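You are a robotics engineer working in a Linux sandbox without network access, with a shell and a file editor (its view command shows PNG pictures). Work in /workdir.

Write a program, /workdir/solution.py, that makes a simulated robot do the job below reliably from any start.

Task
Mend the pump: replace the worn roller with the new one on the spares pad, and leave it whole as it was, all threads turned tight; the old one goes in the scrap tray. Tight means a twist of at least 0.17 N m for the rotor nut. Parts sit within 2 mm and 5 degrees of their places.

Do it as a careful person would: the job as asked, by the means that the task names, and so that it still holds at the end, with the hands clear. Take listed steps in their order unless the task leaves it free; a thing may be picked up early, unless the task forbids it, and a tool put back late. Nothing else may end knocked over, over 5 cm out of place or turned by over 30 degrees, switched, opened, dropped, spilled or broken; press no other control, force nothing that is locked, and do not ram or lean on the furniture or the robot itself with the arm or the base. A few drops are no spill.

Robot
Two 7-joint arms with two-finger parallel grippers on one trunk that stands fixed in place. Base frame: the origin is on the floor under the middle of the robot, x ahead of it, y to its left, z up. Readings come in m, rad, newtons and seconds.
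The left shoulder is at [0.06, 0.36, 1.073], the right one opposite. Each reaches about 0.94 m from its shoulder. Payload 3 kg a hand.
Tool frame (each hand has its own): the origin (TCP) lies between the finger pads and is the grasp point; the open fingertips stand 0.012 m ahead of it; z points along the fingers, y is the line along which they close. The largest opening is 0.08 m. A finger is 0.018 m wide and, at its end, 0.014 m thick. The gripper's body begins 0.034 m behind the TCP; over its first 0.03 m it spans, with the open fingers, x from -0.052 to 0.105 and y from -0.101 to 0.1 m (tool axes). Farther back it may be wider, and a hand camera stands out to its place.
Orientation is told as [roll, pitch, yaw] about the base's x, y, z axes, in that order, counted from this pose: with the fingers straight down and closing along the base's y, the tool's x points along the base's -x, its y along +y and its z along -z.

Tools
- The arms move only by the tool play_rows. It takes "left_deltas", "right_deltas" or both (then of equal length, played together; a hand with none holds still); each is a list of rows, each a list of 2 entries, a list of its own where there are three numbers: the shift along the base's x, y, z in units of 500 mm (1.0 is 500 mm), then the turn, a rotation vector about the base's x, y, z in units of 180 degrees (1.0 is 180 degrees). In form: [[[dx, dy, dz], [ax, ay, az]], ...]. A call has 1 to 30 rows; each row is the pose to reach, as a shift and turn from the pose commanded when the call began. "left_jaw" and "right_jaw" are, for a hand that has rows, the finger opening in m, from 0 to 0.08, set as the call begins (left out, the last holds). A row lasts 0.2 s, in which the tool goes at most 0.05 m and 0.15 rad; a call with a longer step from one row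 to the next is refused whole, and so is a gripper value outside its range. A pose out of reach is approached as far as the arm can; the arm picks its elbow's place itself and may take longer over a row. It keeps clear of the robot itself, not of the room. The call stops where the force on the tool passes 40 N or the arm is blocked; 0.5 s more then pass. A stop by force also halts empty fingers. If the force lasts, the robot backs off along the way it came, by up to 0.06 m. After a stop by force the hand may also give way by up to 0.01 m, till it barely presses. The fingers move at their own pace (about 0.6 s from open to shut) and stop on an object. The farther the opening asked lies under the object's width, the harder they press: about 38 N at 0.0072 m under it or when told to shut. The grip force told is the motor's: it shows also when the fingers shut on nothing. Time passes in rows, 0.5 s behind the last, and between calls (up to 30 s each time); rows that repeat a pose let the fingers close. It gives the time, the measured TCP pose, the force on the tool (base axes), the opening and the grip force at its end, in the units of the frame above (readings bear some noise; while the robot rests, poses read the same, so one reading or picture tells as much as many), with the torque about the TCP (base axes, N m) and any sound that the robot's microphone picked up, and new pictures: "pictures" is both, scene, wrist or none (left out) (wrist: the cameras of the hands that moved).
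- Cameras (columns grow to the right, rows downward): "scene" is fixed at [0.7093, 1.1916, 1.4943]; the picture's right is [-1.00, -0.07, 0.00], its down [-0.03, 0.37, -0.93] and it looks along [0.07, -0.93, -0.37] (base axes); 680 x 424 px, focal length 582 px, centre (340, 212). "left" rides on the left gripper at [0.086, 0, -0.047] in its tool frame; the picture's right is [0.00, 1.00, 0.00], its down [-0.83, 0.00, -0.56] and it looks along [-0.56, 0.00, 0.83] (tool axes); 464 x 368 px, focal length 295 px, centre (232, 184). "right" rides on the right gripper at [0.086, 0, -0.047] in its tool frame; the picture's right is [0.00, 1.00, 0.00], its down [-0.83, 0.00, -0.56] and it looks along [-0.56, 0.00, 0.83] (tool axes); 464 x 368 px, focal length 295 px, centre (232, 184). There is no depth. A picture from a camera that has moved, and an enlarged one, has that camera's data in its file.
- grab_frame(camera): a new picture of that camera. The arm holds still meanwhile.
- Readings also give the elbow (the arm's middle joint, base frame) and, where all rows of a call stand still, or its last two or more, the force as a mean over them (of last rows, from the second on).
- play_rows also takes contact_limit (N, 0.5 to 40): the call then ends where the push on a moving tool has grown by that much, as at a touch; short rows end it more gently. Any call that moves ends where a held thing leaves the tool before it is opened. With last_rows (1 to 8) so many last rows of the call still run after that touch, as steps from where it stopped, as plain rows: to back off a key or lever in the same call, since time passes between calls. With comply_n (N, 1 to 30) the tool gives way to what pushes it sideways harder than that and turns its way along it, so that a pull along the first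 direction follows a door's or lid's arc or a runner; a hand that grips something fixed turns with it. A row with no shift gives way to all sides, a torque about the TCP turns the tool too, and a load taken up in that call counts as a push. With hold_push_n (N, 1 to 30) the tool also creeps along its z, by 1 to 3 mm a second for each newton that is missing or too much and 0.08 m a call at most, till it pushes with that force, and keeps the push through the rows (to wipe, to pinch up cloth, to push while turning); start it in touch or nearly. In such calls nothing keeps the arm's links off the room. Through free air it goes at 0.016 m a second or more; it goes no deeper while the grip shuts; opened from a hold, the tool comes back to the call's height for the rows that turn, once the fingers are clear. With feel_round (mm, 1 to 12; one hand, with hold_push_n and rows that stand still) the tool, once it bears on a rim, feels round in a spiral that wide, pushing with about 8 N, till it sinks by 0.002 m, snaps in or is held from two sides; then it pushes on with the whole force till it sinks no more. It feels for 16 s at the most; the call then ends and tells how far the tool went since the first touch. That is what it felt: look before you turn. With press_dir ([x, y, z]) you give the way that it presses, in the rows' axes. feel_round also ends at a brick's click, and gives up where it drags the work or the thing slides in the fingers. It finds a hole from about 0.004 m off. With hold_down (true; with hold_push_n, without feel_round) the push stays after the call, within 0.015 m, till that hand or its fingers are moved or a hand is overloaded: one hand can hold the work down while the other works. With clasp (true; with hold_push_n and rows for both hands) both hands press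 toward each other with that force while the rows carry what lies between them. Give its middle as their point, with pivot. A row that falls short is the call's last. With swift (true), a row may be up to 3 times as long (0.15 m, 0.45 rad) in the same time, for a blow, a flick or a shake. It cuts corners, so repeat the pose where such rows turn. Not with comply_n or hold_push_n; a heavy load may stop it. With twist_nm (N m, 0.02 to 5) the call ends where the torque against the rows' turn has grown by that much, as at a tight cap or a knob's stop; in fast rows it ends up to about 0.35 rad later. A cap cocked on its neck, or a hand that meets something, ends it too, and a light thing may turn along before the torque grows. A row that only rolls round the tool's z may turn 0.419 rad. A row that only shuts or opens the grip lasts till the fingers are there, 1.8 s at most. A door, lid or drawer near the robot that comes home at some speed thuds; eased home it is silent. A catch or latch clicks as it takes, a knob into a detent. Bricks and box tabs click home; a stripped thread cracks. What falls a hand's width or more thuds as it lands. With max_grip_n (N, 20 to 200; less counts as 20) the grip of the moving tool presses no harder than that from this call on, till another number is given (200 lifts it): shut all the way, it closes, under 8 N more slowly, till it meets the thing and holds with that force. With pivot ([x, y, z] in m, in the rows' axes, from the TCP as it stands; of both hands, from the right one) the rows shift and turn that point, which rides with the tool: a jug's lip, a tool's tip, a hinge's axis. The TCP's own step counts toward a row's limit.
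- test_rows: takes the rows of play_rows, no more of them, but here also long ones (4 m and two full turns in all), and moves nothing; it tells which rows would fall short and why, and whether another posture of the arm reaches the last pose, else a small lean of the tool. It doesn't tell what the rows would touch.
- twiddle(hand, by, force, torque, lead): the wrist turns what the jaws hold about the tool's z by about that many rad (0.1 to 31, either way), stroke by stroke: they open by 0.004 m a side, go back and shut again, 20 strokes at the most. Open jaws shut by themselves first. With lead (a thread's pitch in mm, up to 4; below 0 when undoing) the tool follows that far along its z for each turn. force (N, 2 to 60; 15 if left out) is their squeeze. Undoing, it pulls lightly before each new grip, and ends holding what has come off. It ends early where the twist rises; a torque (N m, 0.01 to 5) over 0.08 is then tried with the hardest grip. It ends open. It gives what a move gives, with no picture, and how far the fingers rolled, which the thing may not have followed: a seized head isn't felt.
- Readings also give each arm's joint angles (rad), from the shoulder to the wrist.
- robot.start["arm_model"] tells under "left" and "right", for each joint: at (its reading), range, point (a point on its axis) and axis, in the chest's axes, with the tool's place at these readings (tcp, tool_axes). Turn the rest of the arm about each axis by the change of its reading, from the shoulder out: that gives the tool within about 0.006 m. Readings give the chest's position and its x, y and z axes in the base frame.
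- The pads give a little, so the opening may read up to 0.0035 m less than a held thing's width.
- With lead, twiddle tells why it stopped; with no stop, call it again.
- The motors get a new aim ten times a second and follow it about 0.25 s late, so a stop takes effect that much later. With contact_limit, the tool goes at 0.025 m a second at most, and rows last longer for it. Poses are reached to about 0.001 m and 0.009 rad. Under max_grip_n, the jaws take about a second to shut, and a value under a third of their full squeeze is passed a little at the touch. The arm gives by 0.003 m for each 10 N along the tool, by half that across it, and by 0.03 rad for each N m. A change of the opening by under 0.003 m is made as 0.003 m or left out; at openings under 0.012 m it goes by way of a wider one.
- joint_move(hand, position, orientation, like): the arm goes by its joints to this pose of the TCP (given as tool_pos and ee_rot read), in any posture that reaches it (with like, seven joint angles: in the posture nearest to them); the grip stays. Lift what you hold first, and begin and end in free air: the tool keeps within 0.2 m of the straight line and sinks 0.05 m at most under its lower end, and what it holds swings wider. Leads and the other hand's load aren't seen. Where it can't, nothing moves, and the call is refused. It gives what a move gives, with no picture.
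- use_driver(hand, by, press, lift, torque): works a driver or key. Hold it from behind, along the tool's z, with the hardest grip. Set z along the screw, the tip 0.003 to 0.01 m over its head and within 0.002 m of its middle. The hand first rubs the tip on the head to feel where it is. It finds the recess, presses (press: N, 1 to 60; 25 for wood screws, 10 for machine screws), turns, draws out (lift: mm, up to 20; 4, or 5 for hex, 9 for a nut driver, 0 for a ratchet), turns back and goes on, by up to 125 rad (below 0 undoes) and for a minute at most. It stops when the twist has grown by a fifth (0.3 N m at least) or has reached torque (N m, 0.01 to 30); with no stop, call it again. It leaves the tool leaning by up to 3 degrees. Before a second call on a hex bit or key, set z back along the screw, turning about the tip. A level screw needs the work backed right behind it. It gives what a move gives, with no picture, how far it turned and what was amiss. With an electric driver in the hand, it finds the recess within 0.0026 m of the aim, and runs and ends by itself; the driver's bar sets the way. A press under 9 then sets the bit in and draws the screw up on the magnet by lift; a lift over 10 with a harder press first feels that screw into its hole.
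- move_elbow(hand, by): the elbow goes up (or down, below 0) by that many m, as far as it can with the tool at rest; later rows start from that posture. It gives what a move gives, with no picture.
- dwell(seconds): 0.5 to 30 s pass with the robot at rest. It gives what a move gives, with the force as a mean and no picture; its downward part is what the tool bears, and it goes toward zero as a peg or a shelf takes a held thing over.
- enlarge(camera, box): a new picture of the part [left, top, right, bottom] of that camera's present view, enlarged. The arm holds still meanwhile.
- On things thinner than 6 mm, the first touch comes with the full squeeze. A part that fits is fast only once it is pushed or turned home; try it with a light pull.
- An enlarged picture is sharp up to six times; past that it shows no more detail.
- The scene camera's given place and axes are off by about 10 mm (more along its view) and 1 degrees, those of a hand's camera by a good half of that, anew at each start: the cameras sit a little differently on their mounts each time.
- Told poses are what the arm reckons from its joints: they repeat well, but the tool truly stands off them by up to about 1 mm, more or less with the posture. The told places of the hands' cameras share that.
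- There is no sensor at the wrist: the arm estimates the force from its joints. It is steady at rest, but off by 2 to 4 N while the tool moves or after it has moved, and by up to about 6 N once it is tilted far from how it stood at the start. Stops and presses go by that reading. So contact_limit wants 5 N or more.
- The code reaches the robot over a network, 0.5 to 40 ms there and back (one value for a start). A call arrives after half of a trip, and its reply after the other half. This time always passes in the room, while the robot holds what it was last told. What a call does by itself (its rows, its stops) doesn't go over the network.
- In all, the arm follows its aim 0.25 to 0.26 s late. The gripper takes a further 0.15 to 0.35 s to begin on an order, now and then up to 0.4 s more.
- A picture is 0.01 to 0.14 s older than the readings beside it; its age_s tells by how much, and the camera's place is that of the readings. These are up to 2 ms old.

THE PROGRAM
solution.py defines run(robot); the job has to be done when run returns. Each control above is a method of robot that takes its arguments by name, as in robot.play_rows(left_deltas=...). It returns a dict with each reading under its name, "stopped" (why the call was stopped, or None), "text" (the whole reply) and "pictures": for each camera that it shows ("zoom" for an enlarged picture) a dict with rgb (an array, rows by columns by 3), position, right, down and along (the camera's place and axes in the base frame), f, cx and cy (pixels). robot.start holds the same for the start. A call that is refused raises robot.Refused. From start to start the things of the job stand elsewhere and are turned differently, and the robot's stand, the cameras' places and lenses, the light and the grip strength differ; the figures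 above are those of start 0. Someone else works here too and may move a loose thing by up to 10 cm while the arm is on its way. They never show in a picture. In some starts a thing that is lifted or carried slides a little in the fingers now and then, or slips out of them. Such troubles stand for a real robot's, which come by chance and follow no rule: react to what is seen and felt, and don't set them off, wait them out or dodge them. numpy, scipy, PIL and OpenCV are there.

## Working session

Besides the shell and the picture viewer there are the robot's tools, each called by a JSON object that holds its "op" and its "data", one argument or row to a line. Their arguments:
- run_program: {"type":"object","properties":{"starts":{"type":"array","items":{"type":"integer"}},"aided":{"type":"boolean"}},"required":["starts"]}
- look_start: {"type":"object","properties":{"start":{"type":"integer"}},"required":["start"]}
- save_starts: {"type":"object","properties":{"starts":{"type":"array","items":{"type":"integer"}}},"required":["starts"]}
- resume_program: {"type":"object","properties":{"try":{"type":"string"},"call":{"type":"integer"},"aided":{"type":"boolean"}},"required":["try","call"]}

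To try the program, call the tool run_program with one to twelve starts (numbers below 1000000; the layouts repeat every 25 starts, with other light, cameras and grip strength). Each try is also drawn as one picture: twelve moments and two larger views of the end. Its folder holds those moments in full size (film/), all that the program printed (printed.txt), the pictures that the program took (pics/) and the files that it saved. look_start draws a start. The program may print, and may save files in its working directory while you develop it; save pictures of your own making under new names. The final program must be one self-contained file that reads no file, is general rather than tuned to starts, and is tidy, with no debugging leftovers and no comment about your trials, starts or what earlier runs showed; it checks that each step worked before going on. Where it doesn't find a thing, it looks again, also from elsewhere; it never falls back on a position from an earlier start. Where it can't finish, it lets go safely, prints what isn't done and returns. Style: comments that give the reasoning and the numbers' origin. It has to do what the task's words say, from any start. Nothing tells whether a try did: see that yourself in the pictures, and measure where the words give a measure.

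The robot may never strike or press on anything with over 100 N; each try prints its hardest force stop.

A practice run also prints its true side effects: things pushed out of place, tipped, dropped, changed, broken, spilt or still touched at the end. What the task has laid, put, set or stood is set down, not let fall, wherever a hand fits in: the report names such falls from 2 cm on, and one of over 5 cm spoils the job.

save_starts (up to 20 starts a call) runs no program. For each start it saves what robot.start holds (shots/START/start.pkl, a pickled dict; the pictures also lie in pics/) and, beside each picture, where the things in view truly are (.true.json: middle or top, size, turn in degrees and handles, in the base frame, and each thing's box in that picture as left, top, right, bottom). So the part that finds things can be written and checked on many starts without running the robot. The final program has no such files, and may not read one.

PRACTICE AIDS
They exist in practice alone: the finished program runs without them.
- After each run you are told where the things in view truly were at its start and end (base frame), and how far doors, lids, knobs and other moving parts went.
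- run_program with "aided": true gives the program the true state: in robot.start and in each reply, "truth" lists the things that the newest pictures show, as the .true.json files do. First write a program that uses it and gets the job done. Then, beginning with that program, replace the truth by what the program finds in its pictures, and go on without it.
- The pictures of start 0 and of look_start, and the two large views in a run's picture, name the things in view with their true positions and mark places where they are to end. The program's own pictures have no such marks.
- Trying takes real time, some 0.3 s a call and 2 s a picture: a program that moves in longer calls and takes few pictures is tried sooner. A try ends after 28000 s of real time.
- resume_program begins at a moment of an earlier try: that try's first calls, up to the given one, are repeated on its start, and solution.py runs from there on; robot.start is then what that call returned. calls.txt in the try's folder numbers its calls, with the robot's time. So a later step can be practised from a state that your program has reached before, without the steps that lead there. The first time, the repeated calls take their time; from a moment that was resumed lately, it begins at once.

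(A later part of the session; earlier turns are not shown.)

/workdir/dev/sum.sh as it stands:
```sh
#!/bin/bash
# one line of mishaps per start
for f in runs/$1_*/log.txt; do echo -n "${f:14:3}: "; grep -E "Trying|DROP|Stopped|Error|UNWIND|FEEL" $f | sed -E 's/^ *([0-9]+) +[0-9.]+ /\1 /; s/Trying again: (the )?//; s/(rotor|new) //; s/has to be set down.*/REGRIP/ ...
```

```bash
cd /workdir; ls; ls dev; dev/sum.sh 054 2>&1 | head -60
```

```text
dev
pics
runs
shots
solution.py
start0
calls.py
cm.py
dm.py
e1.py
e2.py
e3.py
e4.py
e5.py
e6.py
e7.py
e8.py
ed.py
edges.py
final_v1.py
h.py
harvest.py
hv
hvlib.py
inh.py
ins.py
jl.py
js
lay.py
lg.sh
lib.py
m.png
m13.pkl
m_scene0.png
m_scene1.png
m_w0.png
m_w1.png
m_w2.png
mk.sh
mont.py
mounts.pkl
rec.py
replay.py
slips.py
sol.py
sol_a.py
sol_b.py
sol_buried.py
sol_c1.py
sol_c2.py
sol_c3.py
sol_plain.py
sol_v1.py
src
sum.sh
sv_cache.py
t1.py
t2.py
t3.py
t_b.py
t_b0.py
t_b2.py
t_bias.py
t_c.py
t_cache.py
t_cal.py
t_cal2.py
t_chain.py
t_chroma.py
t_chroma2.py
t_coarse.py
t_col.py
t_crowd.py
t_dim.py
t_dim2.py
t_dis.py
t_ex.py
t_fit.py
t_g.py
t_ih.py
t_in.py
t_j.py
t_l.py
t_l2.py
t_map.py
t_ms.py
t_nut.py
t_one.py
t_p.py
t_q.py
t_q2.py
t_rm.py
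t_ro.py
t_room.py
t_room2.py
t_sl.py
t_slips.py
t_sv.py
t_sv2.py
t_sv3.py
t_t.py
t_tray.py
t_turn.py
t_v.py
t_v2.py
t_v3.py
t_w.py
t_well.py
tw.py
vis0.py
wr.npy
200: 163 nut SLIP;189 nut SLIP;305 roller SLIP;336 roller SLIP;377 UNWIND [-1.728  1.241  2.309  2.079 -0.864  1.;397 roller MOVED;513 nut SLIP;
201: 257 roller SLIP;429 nut SLIP;522 Stopped: the nut is not to be found. Not done:;
202: 264 roller SLIP;393 nut SLIP;
203: 243 roller SLIP;332 roller REGRIP;442 nut SLIP;470 fingers met something at the nut;487 fingers missed the nut;496 stopped in row 3 (left hand): the arm was bloc;507 stopped in row 3 (left hand): the arm was bloc;520 stopped in row 1 (left hand): the arm was bloc;533 stopped in row 1 (left hand): the arm was bloc;546 stopped in row 1 (left hand): the arm was bloc;556 stopped in row 3 (left hand): the arm was bloc;566 stopped in row 3 (left hand): the arm was bloc;576 stopped in row 3 (left hand): the arm was bloc;594 fingers met something at the nut;606 stopped in row 1 (left hand): the arm was bloc;619 stopped in row 1 (left hand): the arm was bloc;632 stopped in row 1 (left hand): the arm was bloc;647 fingers met something at the nut;656 stopped in row 3 (left hand): the arm was bloc;669 stopped in row 1 (left hand): the arm was bloc;682 stopped in row 1 (left hand): the arm was bloc;697 fingers met something at the nut;697 Stopped: the fingers met something at the nut.;
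204: 258 roller SLIP;472 nut MOVED;515 nut REGRIP;516 nut SLIP;
205: 220 worn roller SLIP;292 roller MOVED;311 roller SLIP;498 nut SLIP;547 nut REGRIP;
206: 265 roller SLIP;402 nut SLIP;455 nut REGRIP;
216: 264 roller SLIP;390 FEEL stopped in row 8 (left hand): it sank and;467 nut SLIP;
```

```bash
cd /workdir; sed -n 1,420p dev/sol.py
```

```text
"""Replace the worn roller of a peristaltic pump.

The pump comes apart from the top: guard, rotor nut, rotor plate, roller. The first three are parked on the bench,
the worn roller is stood in the scrap tray, and the pump is built up again round the new one.

The parts fit with about 2 mm of play, while a hand's camera is told only to some 6 mm and 0.6 degrees. So the cameras
are first calibrated on the grain of the bench, and every place is measured by fitting the part's outline to an
enlarged picture just before the hand goes there. Heights, the thread and its tightness are felt.

A step that goes wrong raises a Mishap. What is loose is then found and parked again, and the step begins anew.
Lengths are in metres and angles in radians. An attitude is a turn from the upright (a hand: fingers straight down).
"""
from contextlib import suppress
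from dataclasses import dataclass, field
from functools import cached_property
from itertools import combinations
from typing import NamedTuple

import cv2
import numpy as np
from scipy.optimize import least_squares
from scipy.spatial.transform import Rotation

UP = np.array([0.0, 0.0, 1.0])
THIRD = 2 * np.pi / 3  # the rotor and its plate look the same after a third of a turn
FLIP = Rotation.from_euler("x", np.pi)

# The robot, from its description and its arm model.
FINGERTIP = 0.012  # the fingertips stand this far ahead of the TCP
PAD_MIDDLE = 0.007  # a part is held this far ahead of the TCP: the fingertips then reach 5 mm past its widest place
ARM_LENGTH = 0.719  # shoulder to wrist with the elbow stretched
WRIST_OFFSET, HAND_LENGTH = 0.088, 0.207  # wrist to TCP, across and along the fingers

# The things of the job, measured on them. Heights count from the bench.
USUAL_BENCH = 0.87  # a lab bench's height above the floor; it serves only until the true one has been felt
SHAFT_TOP, PIN_TOP, TRACK_TOP, TUBE_TOP = 0.120, 0.097, 0.080, 0.072  # the track is the wall that the tube lies against
TRAY_FLOOR, TRAY_RIM, PAD_TOP = 0.004, 0.025, 0.003
PITCH, THREAD_TURNS = 0.001, 6  # the shaft's M6 thread, and how far the nut goes onto it
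PLATE_SPAN = 0.066  # from a corner of the plate to the opposite side

STAND_OFF = 0.038  # the last look at a part is taken this far back from the grip, with the fingertips 2 cm clear of it
JAW_MARGIN = 0.01  # 5 mm a side: well over the cameras' error, and still inside the gaps round a fitted roller
MATCH = 0.45  # the share of an outline that has to lie on edges in the picture; the bench's grain gives about a third
SURE_MATCH = 0.57  # a share that neither the grain nor the leaflet's drawings give, however the outline is turned


class Stuck(Exception):
    """The job cannot go on."""


class Mishap(Exception):
    """A step went wrong in a way that another attempt may mend."""


class Crowded(Mishap):
    """There is no room for the hand at a part."""

    def __init__(self, part):
        super().__init__(f"there is no room for the hand at the {part.name}")
        self.part = part


class Bumped(Mishap):
    """The hand met something on its way."""


class Slipped(Mishap):
    """The held part left the fingers."""


# ---------------------------------------------------------------- geometry

def about_z(angle):
    """The attitude (or attitudes) turned by this angle about the vertical."""
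    return Rotation.from_rotvec(np.multiply.outer(angle, UP))


def towards(angle):
    """The level unit vector (or vectors) with this heading."""
    return np.stack([np.cos(angle), np.sin(angle), 0 * angle], axis=-1)


def wrap(angle, period=2 * np.pi):
    """The like angle nearest to zero."""
    return (angle + period / 2) % period - period / 2


def distance(a, b):
    """The distance as seen from above."""
    return np.linalg.norm(np.asarray(a)[..., :2] - np.asarray(b)[..., :2], axis=-1)


def angle_between(a, b):
    """The angle between unit vectors."""
    return np.arccos(np.clip(np.sum(a * b, axis=-1), -1, 1))


def lean_and_yaw(attitude):
    """Split an attitude into a turn about the vertical and, after it, a rotation vector about a level axis."""
    *_, z, w = attitude.as_quat()
    yaw = wrap(2 * np.arctan2(z, w))
    return (attitude * about_z(-yaw)).as_rotvec(), yaw


def pairings(*choices):
    """Every combination of the choices, as one flat array for each of them."""
    return [values.ravel() for values in np.meshgrid(*choices, indexing="ij")]


# ---------------------------------------------------------------- the parts

def rim(points, outward, face, convex):
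    """An edge of a part, in pieces of four points. The part's z is its axis, and its origin lies in its underside.

    A point has 13 numbers: its place, the edge's direction, the normals of the two faces that meet there (it shows if
    either faces the camera) and a radius that only a cylinder's flank uses. `face` is 1 on top and -1 underneath. An
    edge that is not convex shows only with its end face.
    """
    end = np.broadcast_to(face * UP, points.shape)
    rows = np.c_[points, np.cross(UP, outward), end, outward if convex else end, np.zeros(len(points))]
    return rows.reshape(-1, 4, 13)


def circle(radius, z, face, middle=0, convex=True, arcs=12):
    outward = towards(np.linspace(0, 2 * np.pi, 4 * arcs, endpoint=False))
    return rim(middle + radius * outward + z * UP, outward, face, convex)


def hole(radius, z, face, middle=0):
    return circle(radius, z, face, middle, convex=False, arcs=6)


def cylinder(radius, bottom, top):
    """Both rims and both flanks. A flank depends on the view, so it is kept as points on the axis and the radius."""
    heights = np.linspace(bottom, top, 2 + 4 * round((top - bottom) / 0.004))[1:-1]
    flanks = [[*(z * UP), *(side * UP), *UP, *-UP, radius] for side in (1, -1) for z in heights]
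    return np.concatenate([circle(radius, bottom, -1), circle(radius, top, 1), np.reshape(flanks, (-1, 4, 13))])


def rounded_triangle(corners, radius, z, face):
    """The plate's edge. Its corners are faceted, which takes 0.4 mm off their mean radius."""
    rims = []
    for corner, following in zip(corners, np.roll(corners, -1, axis=0)):
        outward = towards(np.arctan2(corner[1], corner[0]) + np.linspace(-THIRD / 2, THIRD / 2, 16))
        rims.append(rim(corner + (radius - 0.0004) * outward + z * UP, outward, face, True))
        side = np.linspace(corner, following, 24) + radius * outward[-1] + z * UP
        rims.append(rim(side, np.tile(outward[-1], (24, 1)), face, True))
    return np.concatenate(rims)


# Outlines from the parts' dimensions. The first pin is the worn roller's, and the rotor's outline leaves that roller
# out, so that it serves with or without it. Of the clear guard only the black knob shows reliably.
PINS = 0.028 * towards(np.pi + np.arange(3) * THIRD)
KNOB_RIMS = np.concatenate([circle(0.014, 0.104, 1), circle(0.014, 0.099, -1), circle(0.011, 0.082, -1)])
NUT_RIMS = np.concatenate([cylinder(0.0122, 0.004, 0.014), hole(0.0033, 0.014, 1), hole(0.0033, 0, -1),
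                           hole(0.0082, 0, -1)])
PLATE_RIMS = np.concatenate([rounded_triangle(PINS, 0.012, 0.005, 1), rounded_triangle(PINS, 0.012, 0, -1),
                             circle(0.013, 0.016, 1, convex=False), hole(0.0033, 0.016, 1), hole(0.0033, 0, -1),
                             *(hole(0.003, z, face, pin) for pin in PINS for z, face in ((0.005, 1), (0, -1)))])
ROLLER_RIMS = np.concatenate([cylinder(0.0104, 0, 0.028), hole(0.003, 0.028, 1), hole(0.003, 0, -1)])
ROTOR_RIMS = np.concatenate([circle(0.038, 0, 1, arcs=24), *(circle(0.0104, 0.028, 1, pin) for pin in PINS[1:])])

# A colour is a range for each of log(red / green), log(green / blue) and log(brightness), all relative to the grey
# bench, so that it depends neither on the light nor on the camera's cast. The ranges lie round the materials' own
# values, widened for shade and gloss; 9 stands for no limit.
BLACK = ((-0.25, 0.3), (-0.22, 0.42), (-9, -0.5))  # the guard's knob
PALE = ((-0.28, 0.18), (-0.17, 0.22), (-1.3, 9))  # a sound roller: the same hue as the bench
BRASS = ((-0.1, 0.7), (0.8, 9), (-9, 9))  # the nut
BLUE = ((-0.8, -0.06), (-0.8, -0.15), (-9, 9))  # the plate
BROWN = ((0.1, 0.7), (0.25, 1.0), (-9, 9))  # the worn roller
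RED = ((0.72, 9), (-0.25, 0.7), (-9, 9))  # the scrap tray
GREEN = ((-9, -0.4), (0.08, 0.55), (-9, 9))  # the spares pad


@dataclass(eq=False)
class Part:
    """A part's shape and looks, and where it is believed to be."""

    name: str
    rims: np.ndarray
    radius: float  # of the cylinder that holds the whole part
    height: float
    seat: float  # the height of its underside in the pump
    colour: tuple
    blob: tuple  # from above: a height, the ring (two radii) that has its colour there, and rings that have not
    entry: float = 0.0  # the height of what it has to be lifted over to leave the pump
    diameter: float = 0.0  # where the fingers take it
    grip_height: float = 0.0  # of the TCP over its underside when it is taken from above
    keyed: bool = False  # its turn about its axis matters
    tumbles: bool = False  # it can lie on its side, and can be taken from any direction
    reversible: bool = False  # its two ends are alike
    endwise: bool = False  # it is being taken by its ends instead of across its axis
    place: np.ndarray = field(default_factory=lambda: np.zeros(3))  # the middle of its underside
    attitude: Rotation = field(default_factory=Rotation.identity)
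    spot: np.ndarray = None  # the place on the bench that is kept free for it

    @property
    def axis(self):
        return self.attitude.apply(UP)

    @property
    def yaw(self):
        return lean_and_yaw(self.attitude)[1]

    @property
    def face_down(self):
        return self.keyed and self.axis[2] < -0.3

    @property
    def width(self):
        """What the fingers close on. A plate that lies face down hides its hub, so it is taken by its edges."""
        return PLATE_SPAN if self.face_down else self.height if self.endwise else self.diameter

    @property
    def middle(self):
        return self.place + self.axis * self.height / 2

    @property
    def top(self):
        return self.middle[2] + self.half_height(self.axis)

    def half_height(self, axis):
        """How high its middle lies when it rests with its axis this way."""
        return self.height / 2 * abs(axis[..., 2]) + self.radius * np.hypot(axis[..., 0], axis[..., 1])

    def put(self, middle, attitude):
        self.place, self.attitude = middle - attitude.apply(UP) * self.height / 2, attitude


@dataclass
class Grip:
    """How the held part sits in the hand: its middle from the TCP and its attitude, both in the hand's axes."""

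    middle: np.ndarray
    attitude: Rotation

    @property
    def straight(self):
        return self.attitude.apply(UP)[2] > 0.999


# ---------------------------------------------------------------- pictures

def blur(image, sigma):
    return cv2.GaussianBlur(image, (0, 0), sigma)


def ramp(value, low, high):
    """A soft threshold: 0 up to `low`, 1 from `high` on."""
    return np.clip((value - low) / (high - low), 0, 1).astype(np.float32)


class Grid:
    """A map of the bench as seen from above: rows go along x, columns along y."""

    def __init__(self, middle, size, cell):
        self.cell = cell
        self.corner = np.asarray(middle)[:2] - np.asarray(size) / 2
        self.shape = (round(size[0] / cell), round(size[1] / cell))

    def place(self, cells):
        return self.corner + np.asarray(cells) * self.cell

    def places(self):
        return self.place(np.moveaxis(np.indices(self.shape), 0, -1))

    def peak(self, image):
        return self.place(np.unravel_index(image.argmax(), self.shape))

    def read(self, image, places):
        cells = np.clip(np.rint((places[..., :2] - self.corner) / self.cell).astype(int), 0, np.array(self.shape) - 1)
        return image[cells[..., 0], cells[..., 1]]

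    def disc(self, radius):
        return cv2.getStructuringElement(cv2.MORPH_ELLIPSE, (2 * round(radius / self.cell) + 1,) * 2)

    def ring_mean(self, image, inner, outer):
        """For each cell, the mean over a ring round it."""
        half = int(outer / self.cell)
        radius = np.hypot(*np.mgrid[-half:half + 1, -half:half + 1]) * self.cell
        ring = ((radius >= inner) & (radius <= outer)).astype(np.float32)
        return cv2.filter2D(image, -1, ring / ring.sum())

    def swell(self, image, margin):
        """For each cell, the greatest value within the margin."""
        return cv2.dilate(np.float32(image), self.disc(margin))

    def room(self, blocked):
        """For each cell, the distance to the nearest blocked one."""
        return cv2.distanceTransform(np.uint8(~blocked), cv2.DIST_L2, 5) * self.cell


class Camera:
    """What is learnt about a hand's camera: its shift and turn from the told mount, and the bench's colour in it."""

    def __init__(self):
        self.mount = np.zeros(6)
        self.white = np.ones(3, np.float32)

    def balance(self, views):
        """The bench fills most of a view from above, so the median is its colour."""
        self.white = np.float32(np.median([view.rgb[:view.clear_rows] for view in views], axis=(0, 1, 2)))


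class View:
    """One picture, with its geometry and its colours relative to the bench."""

    def __init__(self, picture, camera):
        self.camera, self.rgb, self.f = camera, np.asarray(picture["rgb"]), picture["f"]
        self.centre = np.array([picture["cx"], picture["cy"]]) - 0.5
        self.told_place = np.array(picture["position"], float)
        self.told_axes = Rotation.from_matrix(np.column_stack([picture[k] for k in ("right", "down", "along")]))
        self.clear_rows = int(self.centre[1] + 0.22 * self.f)  # the fingers show below this row
        self.masks = {}

    @cached_property
    def balanced(self):
        balanced = np.float32(self.rgb) / self.camera.white
        # An over-exposed channel has lost its value; left as it is, it would tint a glare.
        return np.where(self.rgb > 248, balanced.max(axis=2, keepdims=True), balanced)

    @cached_property
    def colour(self):
        """Logarithms, so that an edge counts alike in light and shade; the 0.15 keeps the noise of dark places down."""
        return np.log(0.85 * self.balanced + 0.15)

    @cached_property
    def grey(self):
        return self.colour.mean(axis=2)

    def mask(self, colour):
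        """How well each pixel has this colour, from 0 to 1. The blur against noise grows with the enlargement."""
        if colour not in self.masks:
            red, green, blue = cv2.split(np.log(blur(self.balanced, np.sqrt(self.f / 300)) + 0.05))
            self.masks[colour] = np.min([ramp(np.minimum(value - low, high - value), -0.05, 0.05) for value, (low, high)
                                         in zip((red - green, green - blue, (red + green + blue) / 3), colour)], axis=0)
        return self.masks[colour]

    def pose(self):
        shift, turn = np.split(self.camera.mount, 2)
        return self.told_place + self.told_axes.apply(shift), (self.told_axes * Rotation.from_rotvec(turn)).as_matrix()

    def project(self, points):
        """The pixels at which these points show."""
        place, axes = self.pose()
        local = (points - place) @ axes
        return self.centre + self.f * local[..., :2] / np.maximum(local[..., 2:], 1e-3)

    def on_level(self, pixels, z):
        """The places at height z that these pixels show."""
        place, axes = self.pose()
        rays = np.c_[(pixels - self.centre) / self.f, np.ones(len(pixels))] @ axes.T
        return place[:2] + rays[:, :2] * (z - place[2]) / rays[:, 2:]

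    def from_above(self, image, grid, z):
        """The image laid onto the map, as it would be if all that it shows were at height z."""
        place, axes = self.pose()
        lens = np.array([[self.f, 0, self.centre[0]], [0, self.f, self.centre[1]], [0, 0, 1]])
        plane = np.column_stack([(0, grid.cell, 0), (grid.cell, 0, 0), np.r_[grid.corner, z] - place])
        return cv2.warpPerspective(image[:self.clear_rows], lens @ axes.T @ plane, grid.shape[::-1],
                                   flags=cv2.INTER_LINEAR | cv2.WARP_INVERSE_MAP)

    def covers(self, grid, z, margin):
        """Which cells of the map this view shows, with a margin to its border."""
        seen = self.from_above(np.ones_like(self.grey), grid, z)
        return cv2.erode(seen, grid.disc(margin)) > 0.99


def grain(view, grid, z):
    """The fine pattern of a view laid onto the map, with shading taken out and the contrast made even."""
    flat = view.from_above(view.grey, grid, z)
    fine = blur(flat, 0.8) - blur(flat, 3)
    return view.covers(grid, z, 0.005) * fine / np.sqrt(blur(fine ** 2, 5) + 1e-4)


def match_patches(first, second, reach, half=16):
    """Pairs of cells at which two maps show the same patch, at most `reach` cells apart.

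    A match counts if it correlates well and falls off along both axes (a bare edge does not); a parabola through the
    peak then gives its place to a fraction of a cell.
    """
    found, wide = [], half + reach
    for row in range(wide, first.shape[0] - wide, 24):
        for col in range(wide, first.shape[1] - wide, 24):
            patch = np.s_[row - half:row + half, col - half:col + half]
            if not (first[patch].all() and second[patch].all()):
                continue
            window = second[row - wide:row + wide, col - wide:col + wide]
            fit = cv2.matchTemplate(window, first[patch], cv2.TM_CCOEFF_NORMED)
            _, best, _, (j, i) = cv2.minMaxLoc(fit)
            if best < 0.55 or not (0 < i < 2 * reach and 0 < j < 2 * reach):
                continue
            before, after = np.array([fit[i - 1, j], fit[i, j - 1]]), np.array([fit[i + 1, j], fit[i, j + 1]])
            sharpness = 2 * best - before - after
            if sharpness.min() > 0.04:
                found.append([(row, col), (row + i - reach, col + j - reach) + (after - before) / (2 * sharpness)])
    return np.reshape(found, (-1, 2, 2))


def calibrate(views, grid, bench):
    """Find the camera's true mount from views of the bench. Returns whether enough of the bench was matched.

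    A spot of the bench's grain has to come out at one place from every view, and views with the hand turned and at
    different heights make each of the mount's six errors show. The search narrows from 30 mm, which the told mount may
    be off by between two views, to 4 mm.
    """
    camera = views[0].camera
    for reach in (30, 20, 4):
        pairs = []
        for (a, grain_a), (b, grain_b) in combinations([(view, grain(view, grid, bench)) for view in views], 2):
            places = np.insert(grid.place(match_patches(grain_a, grain_b, reach)), 2, bench, axis=2)
            pairs.append((a, a.project(places[:, 0]), b, b.project(places[:, 1])))
        # A pair of views with much overlap must not outvote the others.
        weights = np.concatenate([np.full((len(in_a), 1), np.sqrt(4 / (len(in_a) + 12))) for _, in_a, _, _ in pairs])

        def misfit(mount):
            camera.mount = mount
            gaps = np.concatenate([a.on_level(in_a, bench) - b.on_level(in_b, bench) for a, in_a, b, in_b in pairs])
            # Gaps over 0.5 mm count less and less (things off the bench's plane); 0.006 is the mount's stated error.
            return np.r_[(weights * np.arcsinh(gaps / 0.0005)).ravel(), mount / 0.006]
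```

```bash
cd /workdir; sed -n 420,860p dev/sol.py
```

```text
            return np.r_[(weights * np.arcsinh(gaps / 0.0005)).ravel(), mount / 0.006]

        camera.mount = least_squares(misfit, camera.mount, x_scale=0.01, method="lm").x
    return len(weights) > 150


def bare_bench(views, grid, z):
    """Where the bench is free: there two views show the same grain, to within a cell; on anything higher they part."""
    agreement = np.zeros(grid.shape, np.float32)
    for a, b in combinations([grain(view, grid, z) for view in views], 2):
        energy = np.sqrt((blur(a * a, 4) + 0.05) * (blur(b * b, 4) + 0.05))
        for shift in ((0, 0), (0, 1), (1, 0), (0, -1), (-1, 0)):
            agreement = np.maximum(agreement, blur(a * np.roll(b, shift, (0, 1)), 4) / energy)
    bare = cv2.morphologyEx(np.uint8(blur(agreement, 2) > 0.62), cv2.MORPH_CLOSE, grid.disc(0.004))
    return cv2.morphologyEx(bare, cv2.MORPH_OPEN, grid.disc(0.012)) > 0


def mean_over_views(views, grid, z, score):
    """A score for each cell, from the views that show it. The added 0.5 makes a single view count for less."""
    seen = [view.covers(grid, z, 0.012) for view in views]
    return np.sum([covered * score(view) for view, covered in zip(views, seen)], axis=0) / (np.sum(seen, axis=0) + 0.5)


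def coloured_patch(views, grid, z, colour):
    """The largest patch of a colour, filled out over what stands on it or is printed on it."""
    share = mean_over_views(views, grid, z, lambda view: view.from_above(view.mask(colour), grid, z))
    mask = cv2.morphologyEx(np.uint8(share > 0.4), cv2.MORPH_OPEN, grid.disc(0.004))
    outlines, _ = cv2.findContours(mask, cv2.RETR_EXTERNAL, cv2.CHAIN_APPROX_SIMPLE)
    largest = sorted(map(cv2.convexHull, outlines), key=cv2.contourArea)[-1:]
    return cv2.drawContours(0 * mask, largest, -1, 1, cv2.FILLED) > 0


def likeness(views, grid, part, foot):
    """How much each cell looks like the part with its underside at height `foot`."""
    level, face, *around = part.blob

    def score(view):
        # A sound roller has the bench's hue, so there the brightness has to tell them apart.
        image = view.from_above(view.mask(part.colour) * (1 + view.grey * (part.colour is PALE)), grid, foot + level)
        return grid.ring_mean(image, *face) - np.max([grid.ring_mean(image, *ring) for ring in around], axis=0)

    return mean_over_views(views, grid, foot + level, score)


def novelty(earlier, grid, z):
    """Where something of a roller's size has turned up. `earlier` maps each view to one from the same pose.

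    This finds a pale roller on its side, which looks too much like the bench. Broad changes, as of shadows, are taken
    out, and so are changes that go on well beyond a roller's length.
    """
    def score(view):
        change = view.from_above(view.colour, grid, z) - earlier[view].from_above(earlier[view].colour, grid, z)
        change = np.linalg.norm(blur(change, 0.7) - blur(change, 8), axis=2)
        change = change / (change + 0.15)
        return grid.ring_mean(change, 0, 0.01) - grid.ring_mean(change, 0.024, 0.032)

    return mean_over_views(list(earlier), grid, z, score)


def pump_likeness(views, grid, z):
    """How much each cell looks like the pump's axis: the blue plate at height z, inside the dark track 2 cm lower."""
    total = 0
    for view in views:
        blue = view.mask(BLUE)
        dark = ramp(-blur(view.grey, 1), 0.1, 0.4) * (1 - blue)
        total += (grid.ring_mean(view.from_above(blue, grid, z), 0, 0.032)
                  * grid.ring_mean(view.from_above(dark, grid, z - 0.02), 0.046, 0.06))
    return total / len(views)


def contrast(view, part, places, turns, gap, offset=0.0):
    """Lay the part's outline into a view at many poses, and compare the picture `gap` to either side of it.

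    Gives, for each pose and each piece of the outline: the step in colour across it, whether one side has the part's
    own colour, and its apparent length (zero if it faces away). `offset` moves the comparison sideways off the edge.
    """
    eye, axes = view.pose()
    turns, places = np.float32(axes.T @ turns).swapaxes(0, 1), np.float32((places - eye) @ axes).T[..., None, None]
    rims = np.float32(part.rims.T)
    points, along = np.tensordot(turns, rims[0:3], 1) + places, np.tensordot(turns, rims[3:6], 1)
    facing = [np.sum(np.tensordot(turns, normal[:, 1], 1) * points[:, :, 1], axis=0) <= 0
              for normal in (rims[6:9], rims[9:12])]
    # Square to both the edge and the line of sight.
    across = np.array([points[i - 2] * along[i - 1] - points[i - 1] * along[i - 2] for i in range(3)])
    length = np.sqrt(np.sum(across ** 2, axis=0)) + 1e-9
    # Blurred in step with the gap, so that a pose that is only near the truth already feels the edge.
    gap_in_pixels = gap * view.f / np.linalg.norm(places[:, 0])
    image = blur(np.dstack([view.colour, view.mask(part.colour)]), max(0.7, 0.6 * gap_in_pixels))
    sides = []
    for shift in (offset - gap, offset + gap):
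        x, y, z = (points + across * ((rims[12] + float(shift)) / length)).reshape(3, len(length), -1)
        pixels = (float(centre) + value * (view.f / z) for centre, value in zip(view.centre, (x, y)))
        seen = cv2.remap(image, *pixels, cv2.INTER_LINEAR, borderValue=(np.nan,) * 4)
        sides.append(seen.reshape(*length.shape, 4).mean(axis=1))
    step = np.sqrt((sides[1] - sides[0]) ** 2 @ np.float32((1, 1, 1, 0.25)))
    shown = (facing[0] | facing[1]) * length[:, 1] / np.linalg.norm(points[:, :, 1], axis=0)
    return np.nan_to_num([step, np.maximum(sides[0][..., 3], sides[1][..., 3]), shown])


class Fit(NamedTuple):
    """A fitted pose. `match` (0 to 1) tells whether the part is there at all; `evidence` tells rival poses apart."""

    match: float
    evidence: float
    place: np.ndarray
    attitude: Rotation


def fit(views, part, place, attitude, doubts):
    """The pose near a guess at which the part's outline lies best on the edges in the views.

    `doubts` are how far the guess may be off along the base's axes and about the part's own; zero holds one fixed. Many
    poses are scattered over that range, and the best breed twelve ever closer generations, which takes a doubt of 16 mm
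    to under 0.2 mm. The seed is fixed so that the same pictures give the same answer.
    """
    random = np.random.default_rng(0)
    spread = np.diag(doubts)[np.flatnonzero(doubts)]
    pivot = part.rims[..., 2].mean() * UP
    size = np.abs(part.rims[..., :3] - pivot).max()

    def posed(guesses):
        changes = guesses @ spread
        turns = (attitude * Rotation.from_rotvec(changes[:, 3:])).as_matrix()
        return place + attitude.apply(pivot) + changes[:, :3] - turns @ pivot, turns

    def contrasts(*arguments):
        return np.concatenate([contrast(view, part, *arguments) for view in views], axis=2)

    guesses = random.uniform(-1, 1, (700 * len(spread), len(spread)))
    extent = np.max(spread * (1, 1, 1, size, size, size))
    for scatter in len(guesses) ** (-1 / len(spread)) * 0.75 ** np.arange(12):
        step, own, length = contrasts(*posed(guesses), np.clip(scatter * extent, 0.00025 * len(views), size / 10))
        # The step saturates, so that a few hard edges can't outvote many soft ones; a piece without one costs 0.3; and
        # a piece that borders on the part's colour counts threefold.
        ranking = np.argsort(-np.sum(length * (own + 0.5) * (step / (step + 0.15) - 0.3), axis=1))
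        best = guesses[ranking[:len(guesses) // 100 + 10]]
        parents, first, second = random.choice(best, (3, 100 * len(spread)))
        children = random.normal(parents, scatter / 2) + random.uniform(0, 0.8, (len(parents), 1)) * (first - second)
        guesses = np.r_[best, children]
    places, turns = posed(best[:5].mean(axis=0, keepdims=True))
    # For the verdict, a piece lies on an edge if the step there (over 1.8 pixels a side) is a fifth greater than just
    # inside and outside it. In each view, a third of those pieces has to border on the part's colour.
    gap = max(0.0003, 1.8 * np.linalg.norm(place - views[0].told_place) / views[0].f)
    step, own, length = contrasts(places, turns, gap)
    inside, outside = (contrasts(places, turns, gap, offset * gap)[0] for offset in (-3, 3))
    sharp = length * (step > 1.2 * np.maximum(inside, outside) + 0.01)
    coloured = np.reshape(sharp * (own > 0.3), (len(views), -1)).sum(axis=1) * len(views)
    match = min(sharp.sum(), 3 * coloured.min()) / length.sum()
    # Its hue alone says little, so at least half of the body has to be pale as well.
    if part.colour is PALE:
        body = places[0] + (pivot + 0.6 * (part.rims[..., :3] - pivot)) @ turns[0].T
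        for view in views:
            pale = cv2.remap(view.mask(PALE), np.float32(view.project(body)), None, cv2.INTER_LINEAR)
            match = min(match, 2 * pale.mean())
    return Fit(match, np.sum(length * (step / (step + 0.15) - 0.3)), places[0], Rotation.from_matrix(turns[0]))


# ---------------------------------------------------------------- one arm

class Hand:
    """One arm: its readings, its reach, its moves and its camera."""

    def __init__(self, robot, name):
        self.robot, self.name, self.reading = robot, name, robot.start
        self.side = 1 if name == "left" else -1
        model = robot.start["arm_model"][name]
        self.shoulder = np.add(robot.start["chest position"], model["point"][0])
        self.rest = self.shoulder + (0.39, self.side * 0.09, 0.15)  # high, and out of the other arm's way
        self.roll_sign = np.sign(model["axis"][6][2])  # from the last joint's angle to a turn about the vertical
        self.roll_range = np.sort(self.roll_sign * np.array(model["range"][6]))
        self.aim = self.attitude  # the attitude last asked for
        self.camera = Camera()
        self.trued = False  # whether the camera has been checked against the hand's own axis
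        self.holding = None
        self.heard = ""
        self.whole_view = self.whole_attitude = self.whole_tcp = None  # the last whole picture and its pose

    def read(self, what):
        return np.array(self.reading[f"{self.name}_{what}"])

    @property
    def tcp(self):
        return self.read("tool_pos")

    @property
    def attitude(self):
        return Rotation.from_euler("xyz", self.read("ee_rot"))

    @property
    def yaw(self):
        return lean_and_yaw(self.attitude)[1]

    @property
    def wrist_roll(self):
        return self.roll_sign * self.read("joint angles")[6]

    @property
    def wound_up(self):
        """Whether the arm has left its plain posture (elbow up, wrist bent down), on which the estimates below rest.

        In that posture the joints that turn the links about their own axes stay under about 1 rad.
        """
        joints = self.read("joint angles")
        return abs(joints[[0, 2, 4]]).max() > 1.4 or joints[5] < 0.1

    def spare_reach(self, points, attitudes=about_z(0)):
        """How much farther the arm could stretch with the hand at these poses; below zero they are out of reach."""
        along, across = np.split(attitudes.inv().apply(points - self.shoulder)[..., ::-1], [1], axis=-1)
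        return ARM_LENGTH - np.hypot(along[..., 0] + HAND_LENGTH, np.linalg.norm(across, axis=-1) - WRIST_OFFSET)

    def wrist_for(self, points, attitudes):
        """About the three angles that the wrist takes at these poses: the forearm's twist, the bend and the roll."""
        x, y, z = (points + attitudes.apply(UP * HAND_LENGTH) - self.shoulder).T
        # A straight-line stand-in for the elbow's triangle: the forearm is steeper for a nearer or lower wrist.
        slope = 0.4 + 3 * self.spare_reach(points, attitudes) - 1.8 * z
        forearm = Rotation.from_euler("ZY", np.stack([np.arctan2(y, x), -np.arctan2(1, slope)], axis=-1))
        twist, bend, roll = (forearm.inv() * attitudes).as_euler("ZYZ").T
        return twist, bend, self.roll_range.mean() + wrap(roll - self.roll_range.mean())

    def reaches(self, points, attitudes):
        """Whether the arm takes these poses easily. Near a straight wrist (no bend) it would have to swing about."""
        twist, bend, roll = self.wrist_for(points, attitudes)
        low, high = self.roll_range + (0.35, -0.35)  # the estimate of the roll is good to about that
        easy = (abs(twist) < 1.8) & (bend > 0.4) & (low < roll) & (roll < high)
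        return easy & (self.spare_reach(points, attitudes) > 0.002)

    def within_reach(self, point, attitude):
        """The attitude, leant toward the shoulder as little as will bring the point into reach."""
        axis = np.cross(point - self.shoulder, UP)
        for lean in np.arange(0, 0.9, 0.01):
            leant = Rotation.from_rotvec(lean * axis / np.linalg.norm(axis)) * attitude
            if self.spare_reach(point, leant) > 0:
                return leant
        raise Mishap("a place is out of the arm's reach")

    def play(self, rows, jaw=None, **options):
        """Play rows of (shift, rotation vector), and watch the load. Returns why the call stopped, if it did."""
        options[f"{self.name}_deltas"] = [[list(shift / 0.5), list(turn / np.pi)] for shift, turn in rows]
        if jaw is not None:
            options[f"{self.name}_jaw"] = jaw
        self.reading = self.robot.play_rows(**options)
        self.heard += str(self.reading.get("heard"))
        stopped = self.reading["stopped"] or ""
        # The pads give by 3.5 mm at most; a much smaller opening means that the fingers are empty.
        if self.holding and ("left the tool" in stopped or self.read("finger_gap") < self.holding.width - 0.008):
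            raise Slipped(f"the {self.holding.name} slipped out of the fingers")
        return stopped

    def go(self, point, attitude, step, **options):
        """Go straight to a pose (no attitude: the last one) in rows of at most `step`. Returns what stopped it."""
        self.aim = self.aim if attitude is None else attitude
        end = self.within_reach(point, self.aim)
        end_lean, end_yaw = lean_and_yaw(end)
        twist, _, roll = self.wrist_for(point, end)
        for _ in range(8):
            lean, yaw = lean_and_yaw(self.attitude)
            # The wrist has less than a full turn, so the hand turns the way round that leaves it in its range. A small
            # correction always takes the short way.
            winding = twist + roll - self.roll_sign * self.read("joint angles")[[4, 6]].sum()
            winding *= (end * self.attitude.inv()).magnitude() > 0.3
            shift, tip, turn = point - self.tcp, end_lean - lean, winding + wrap(end_yaw - yaw - winding)
            # A row may turn 0.15 rad, and a call may have 30 rows.
            count = 1 + int(max(np.linalg.norm(shift) / step, (abs(turn) + np.linalg.norm(tip)) / 0.14))
            rows = []
            for share in np.arange(1, min(count, 30) + 1) / count:
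                between = Rotation.from_rotvec(lean + share * tip) * about_z(yaw + share * turn)
                rows.append((share * shift, (between * self.attitude.inv()).as_rotvec()))
            stopped = self.play(rows, **options)
            if stopped or len(rows) == count:
                return stopped
        return "the arm makes no headway"

    def move(self, point, attitude=None, jaw=None, **options):
        """Go through free air: at 0.2 m/s, or half as fast with a load."""
        stopped = self.go(point, attitude, 0.02 if self.holding else 0.04, jaw=jaw, **options)
        if stopped:
            raise Bumped(stopped)

    def steady(self):
        """Let the arm come to rest. When a call ends it still sways by about 1 mm, which dies away in half a second."""
        self.reading = self.robot.dwell(seconds=0.5)

    def settle(self, point, attitude=None):
        """Come to a pose as exactly as the arm can. It lands within about 1 mm, and a repeat mostly halves that."""
        for _ in range(3):
            self.move(point, attitude, contact_limit=12)
            self.steady()
            print(f"S {np.round((self.tcp - point) * 1000, 1)}")  #DEV
            if np.linalg.norm(self.tcp - point) < 0.0005:
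                break
        if np.linalg.norm(self.tcp - point) > 0.002 or (self.attitude * self.aim.inv()).magnitude() > 0.06:
            raise Bumped("the arm fell short of its pose")

    def feel_to(self, point, force=7):
        """Creep toward a point until something is touched, and tell whether it was. The force errs by up to 6 N."""
        return bool(self.go(point, None, 0.0015, contact_limit=force))

    def shift(self, rise, count=1, **options):
        """Move straight up (or down) in so many rows."""
        return self.play([(UP * rise * (i + 1) / count, 0 * UP) for i in range(count)], **options)

    def press(self, force, **options):
        """Push along the fingers with this force for 1.6 s."""
        self.shift(0, 8, hold_push_n=force, **options)

    def set_jaws(self, opening):
        self.shift(0, 2, jaw=opening)

    def roll(self, angle, rise, step=0.4, **options):
        """Turn about the vertical while rising evenly. A row that only rolls may turn 0.419 rad."""
        count = 1 + int(abs(angle) / step)
        rows = [(UP * rise * share, UP * angle * share) for share in np.arange(1, count + 1) / count]
        stopped = self.play(rows, **options)
        self.aim = about_z(self.yaw)
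        return stopped

    def look(self):
        """A whole picture from the hand's camera."""
        self.steady()
        self.whole_view = View(self.robot.grab_frame(camera=self.name)["pictures"][self.name], self.camera)
        self.whole_attitude, self.whole_tcp = self.attitude, self.tcp
        return self.whole_view

    def look_at(self, point, radius):
        """An enlarged picture of what lies within the radius of a point, at up to the six times that are sharp.

        The camera rides with the hand, so the last whole picture tells where the point shows now.
        """
        self.steady()
        point = self.whole_tcp + (self.whole_attitude * self.attitude.inv()).apply(point - self.tcp)
        view = self.whole_view
        size = np.array(view.rgb.shape[1::-1])
        share = np.clip(2 * view.f * radius / np.linalg.norm(point - view.told_place) / size[1], 1 / 6, 0.9)
        corner = np.clip(view.project(point) - share * size / 2, 0, (1 - share) * size)
        box = [int(edge) for edge in (*corner, *(corner + share * size))]
        return View(self.robot.enlarge(camera=self.name, box=box)["pictures"]["zoom"], self.camera)


def hand_outline(width):
    """Points on the underside of the upright hand, from its TCP, with the fingers open for this width.

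    The spans are those of the gripper's description; the tapers of the fingers and the camera are measured on it.
    """
    body = [(x, y, z) for x, z in ((-0.04, 0.034), (-0.02, 0.034), (0, 0.034), (0.02, 0.034), (0.036, 0.034),
                                   (0.051, 0.043)) for y in np.linspace(-0.101, 0.101, 15)]
    camera = [(x, y, z) for x, z in ((-0.055, 0.035), (-0.07, 0.036), (-0.085, 0.044), (-0.099, 0.052), (-0.118, 0.09))
              for y in (-0.03, -0.01, 0.01, 0.03)]
    wrist = [0.055 * towards(angle) + z * UP for angle in np.arange(8) * np.pi / 4 for z in np.linspace(0.08, 0.24, 5)]
    finger = ((-0.004, -FINGERTIP), (0.005, -FINGERTIP), (0.014, -FINGERTIP), (0.02, 0.01), (0.026, 0.025))
    fingers = [(x, side * ((width + JAW_MARGIN) / 2 + y), z)
               for x in (-0.009, 0, 0.009) for side in (1, -1) for y, z in finger]
    return np.array(body + camera + wrist + fingers)


# ---------------------------------------------------------------- the job

YAWS = np.radians(np.arange(-180, 180, 10))
# Views of a hand's half of the bench: (ahead of the pump, out to the hand's side, height, the hand's turn). Two low
# ones half a turn apart fix the camera's shift against the hand's axis; the others fix its turn and cover the bench.
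SURVEY = [(-0.09, 0.30, 0.26, 0), (-0.03, 0.32, 0.11, -2.35), (-0.03, 0.32, 0.11, 0.8), (-0.03, 0.26, 0.21, 1.2),
          (-0.03, 0.26, 0.21, -1.2), (-0.03, 0.26, 0.21, 0), (0.0, 0.14, 0.28, 0), (-0.11, 0.08, 0.26, 0)]


class Job:
    """The pump, its parts and the bench as they are known, and the steps of the repair."""

    def __init__(self, robot):
        self.robot = robot
        self.hands = [Hand(robot, "left"), Hand(robot, "right")]
        self.hand = self.grip = None  # the hand at work (the other rests), and how it holds its part
        self.pump_hand = None  # the hand that last measured the pump: its errors cancel only if it does the fitting
        self.strays = []  # parts that fell, stuck or are in the way: they are parked, the last first, before going on
        self.cleared = []  # parts that have been moved out of the way
        self.lost = None  # a part whose place is not known
        self.bench = USUAL_BENCH
        # Grip heights keep the fingertips off what lies below: the guard's top, the plate under the nut, the plate's
        # own face round its hub, and the track beside a roller.
        self.guard = Part("guard", KNOB_RIMS, radius=0.063, height=0.104, seat=0.050, entry=TRACK_TOP,
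                          diameter=0.028, grip_height=0.097, colour=BLACK, blob=(0.093, (0, 0.011), (0.026, 0.032)))
        self.nut = Part("rotor nut", NUT_RIMS, radius=0.0125, height=0.014, seat=0.107, entry=SHAFT_TOP, tumbles=True,
                        diameter=0.025, grip_height=0.014, colour=BRASS, blob=(0.012, (0.005, 0.011), (0.017, 0.023)))
        self.plate = Part("rotor plate", PLATE_RIMS, radius=0.041, height=0.016, seat=0.091, entry=SHAFT_TOP,
                          diameter=0.026, grip_height=0.019, colour=BLUE, blob=(0.005, (0, 0.026), (0.044, 0.052)),
                          keyed=True)
        roller = dict(rims=ROLLER_RIMS, radius=0.0105, height=0.028, seat=0.063, entry=PIN_TOP, tumbles=True,
                      diameter=0.021, grip_height=0.027, reversible=True)
        self.worn = Part("worn roller", colour=BROWN, blob=(0.018, (0, 0.009), (0.022, 0.028)), **roller)
        self.new = Part("new roller", colour=PALE, blob=(0.029, (0.005, 0.009), (0, 0.002), (0.012, 0.017)), **roller)
        self.rotor = Part("rotor", ROTOR_RIMS, radius=0.039, height=0.034, seat=0.063, keyed=True,
                          colour=PALE, blob=(0.008, (0, 0.032), (0.046, 0.058)))
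        self.parts = [self.guard, self.nut, self.plate, self.worn, self.new]
        self.fitted = [self.worn, self.plate, self.nut, self.guard]
        self.engaged = THREAD_TURNS  # how many turns the nut is on its thread
        self.bumps = []  # poses at which the hand met something
        self.missed_at = np.zeros(3)  # where the last look before a grip last failed
        self.origin = self.first_views = None  # the pump's place and the views of the first look round
        self.grid = self.places = None  # the map's cells; its layers follow, see map_bench
        self.tray = self.pad = self.table = self.bare = self.surroundings = None

    # ------------------------------------------------------------ getting about

    def at(self, place, height):
        """The point at this height above the bench."""
        return np.r_[place[:2], self.bench + height]

    def use(self, hand):
        """Change to this hand; the other goes to its rest, so that the two never meet."""
        if self.hand not in (None, hand):
            self.withdraw(self.hand)
        self.hand = hand

    def hands_at(self, place):
        """The hands that reach over a place with 1 cm to spare, or else the one that comes nearest to that."""
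        spare = [hand.spare_reach(self.at(place, 0.16)) for hand in self.hands]
        return [hand for hand, reach in zip(self.hands, spare) if reach >= min(max(spare), 0.01)]

    def choose_hand(self, place, hands=None):
        """Work with the hand that reaches a place best. Where both do, the one at work stays."""
        point = self.at(place, 0.06)
        self.use(max(hands or self.hands,
                     key=lambda hand: min(hand.spare_reach(point), 0.02) + 0.005 * (hand is self.hand)))

    def withdraw(self, hand):
        """Take a hand up over everything and back to its rest, and into the plain posture if it has left that."""
        hand.move(np.r_[hand.tcp[:2], max(hand.tcp[2], self.bench + 0.2)])
        hand.move(hand.rest, about_z(0), jaw=None if hand.holding else 0.08)
        if hand.wound_up:
            print("UNWIND", hand.read("joint angles"))  #DEV
            with suppress(self.robot.Refused):
                hand.reading = self.robot.joint_move(hand=hand.name, position=list(hand.rest), orientation=[0, 0, 0],
                                                     like=list(self.robot.start[f"{hand.name}_joint angles"]))

    def safe_level(self):
        """The lowest height of the TCP at which the hand and its load pass everything by 14 mm."""
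        held = self.hand.holding
        tallest = max([self.bench + SHAFT_TOP + (self.lost.height if self.lost else 0)]
                      + [part.top for part in self.parts if part is not held])
        hanging = held.grip_height + (0 if self.grip.straight else held.radius / 2) if held else 0
        return tallest + 0.014 + max(hanging, FINGERTIP + 0.005)

    def rise(self):
```

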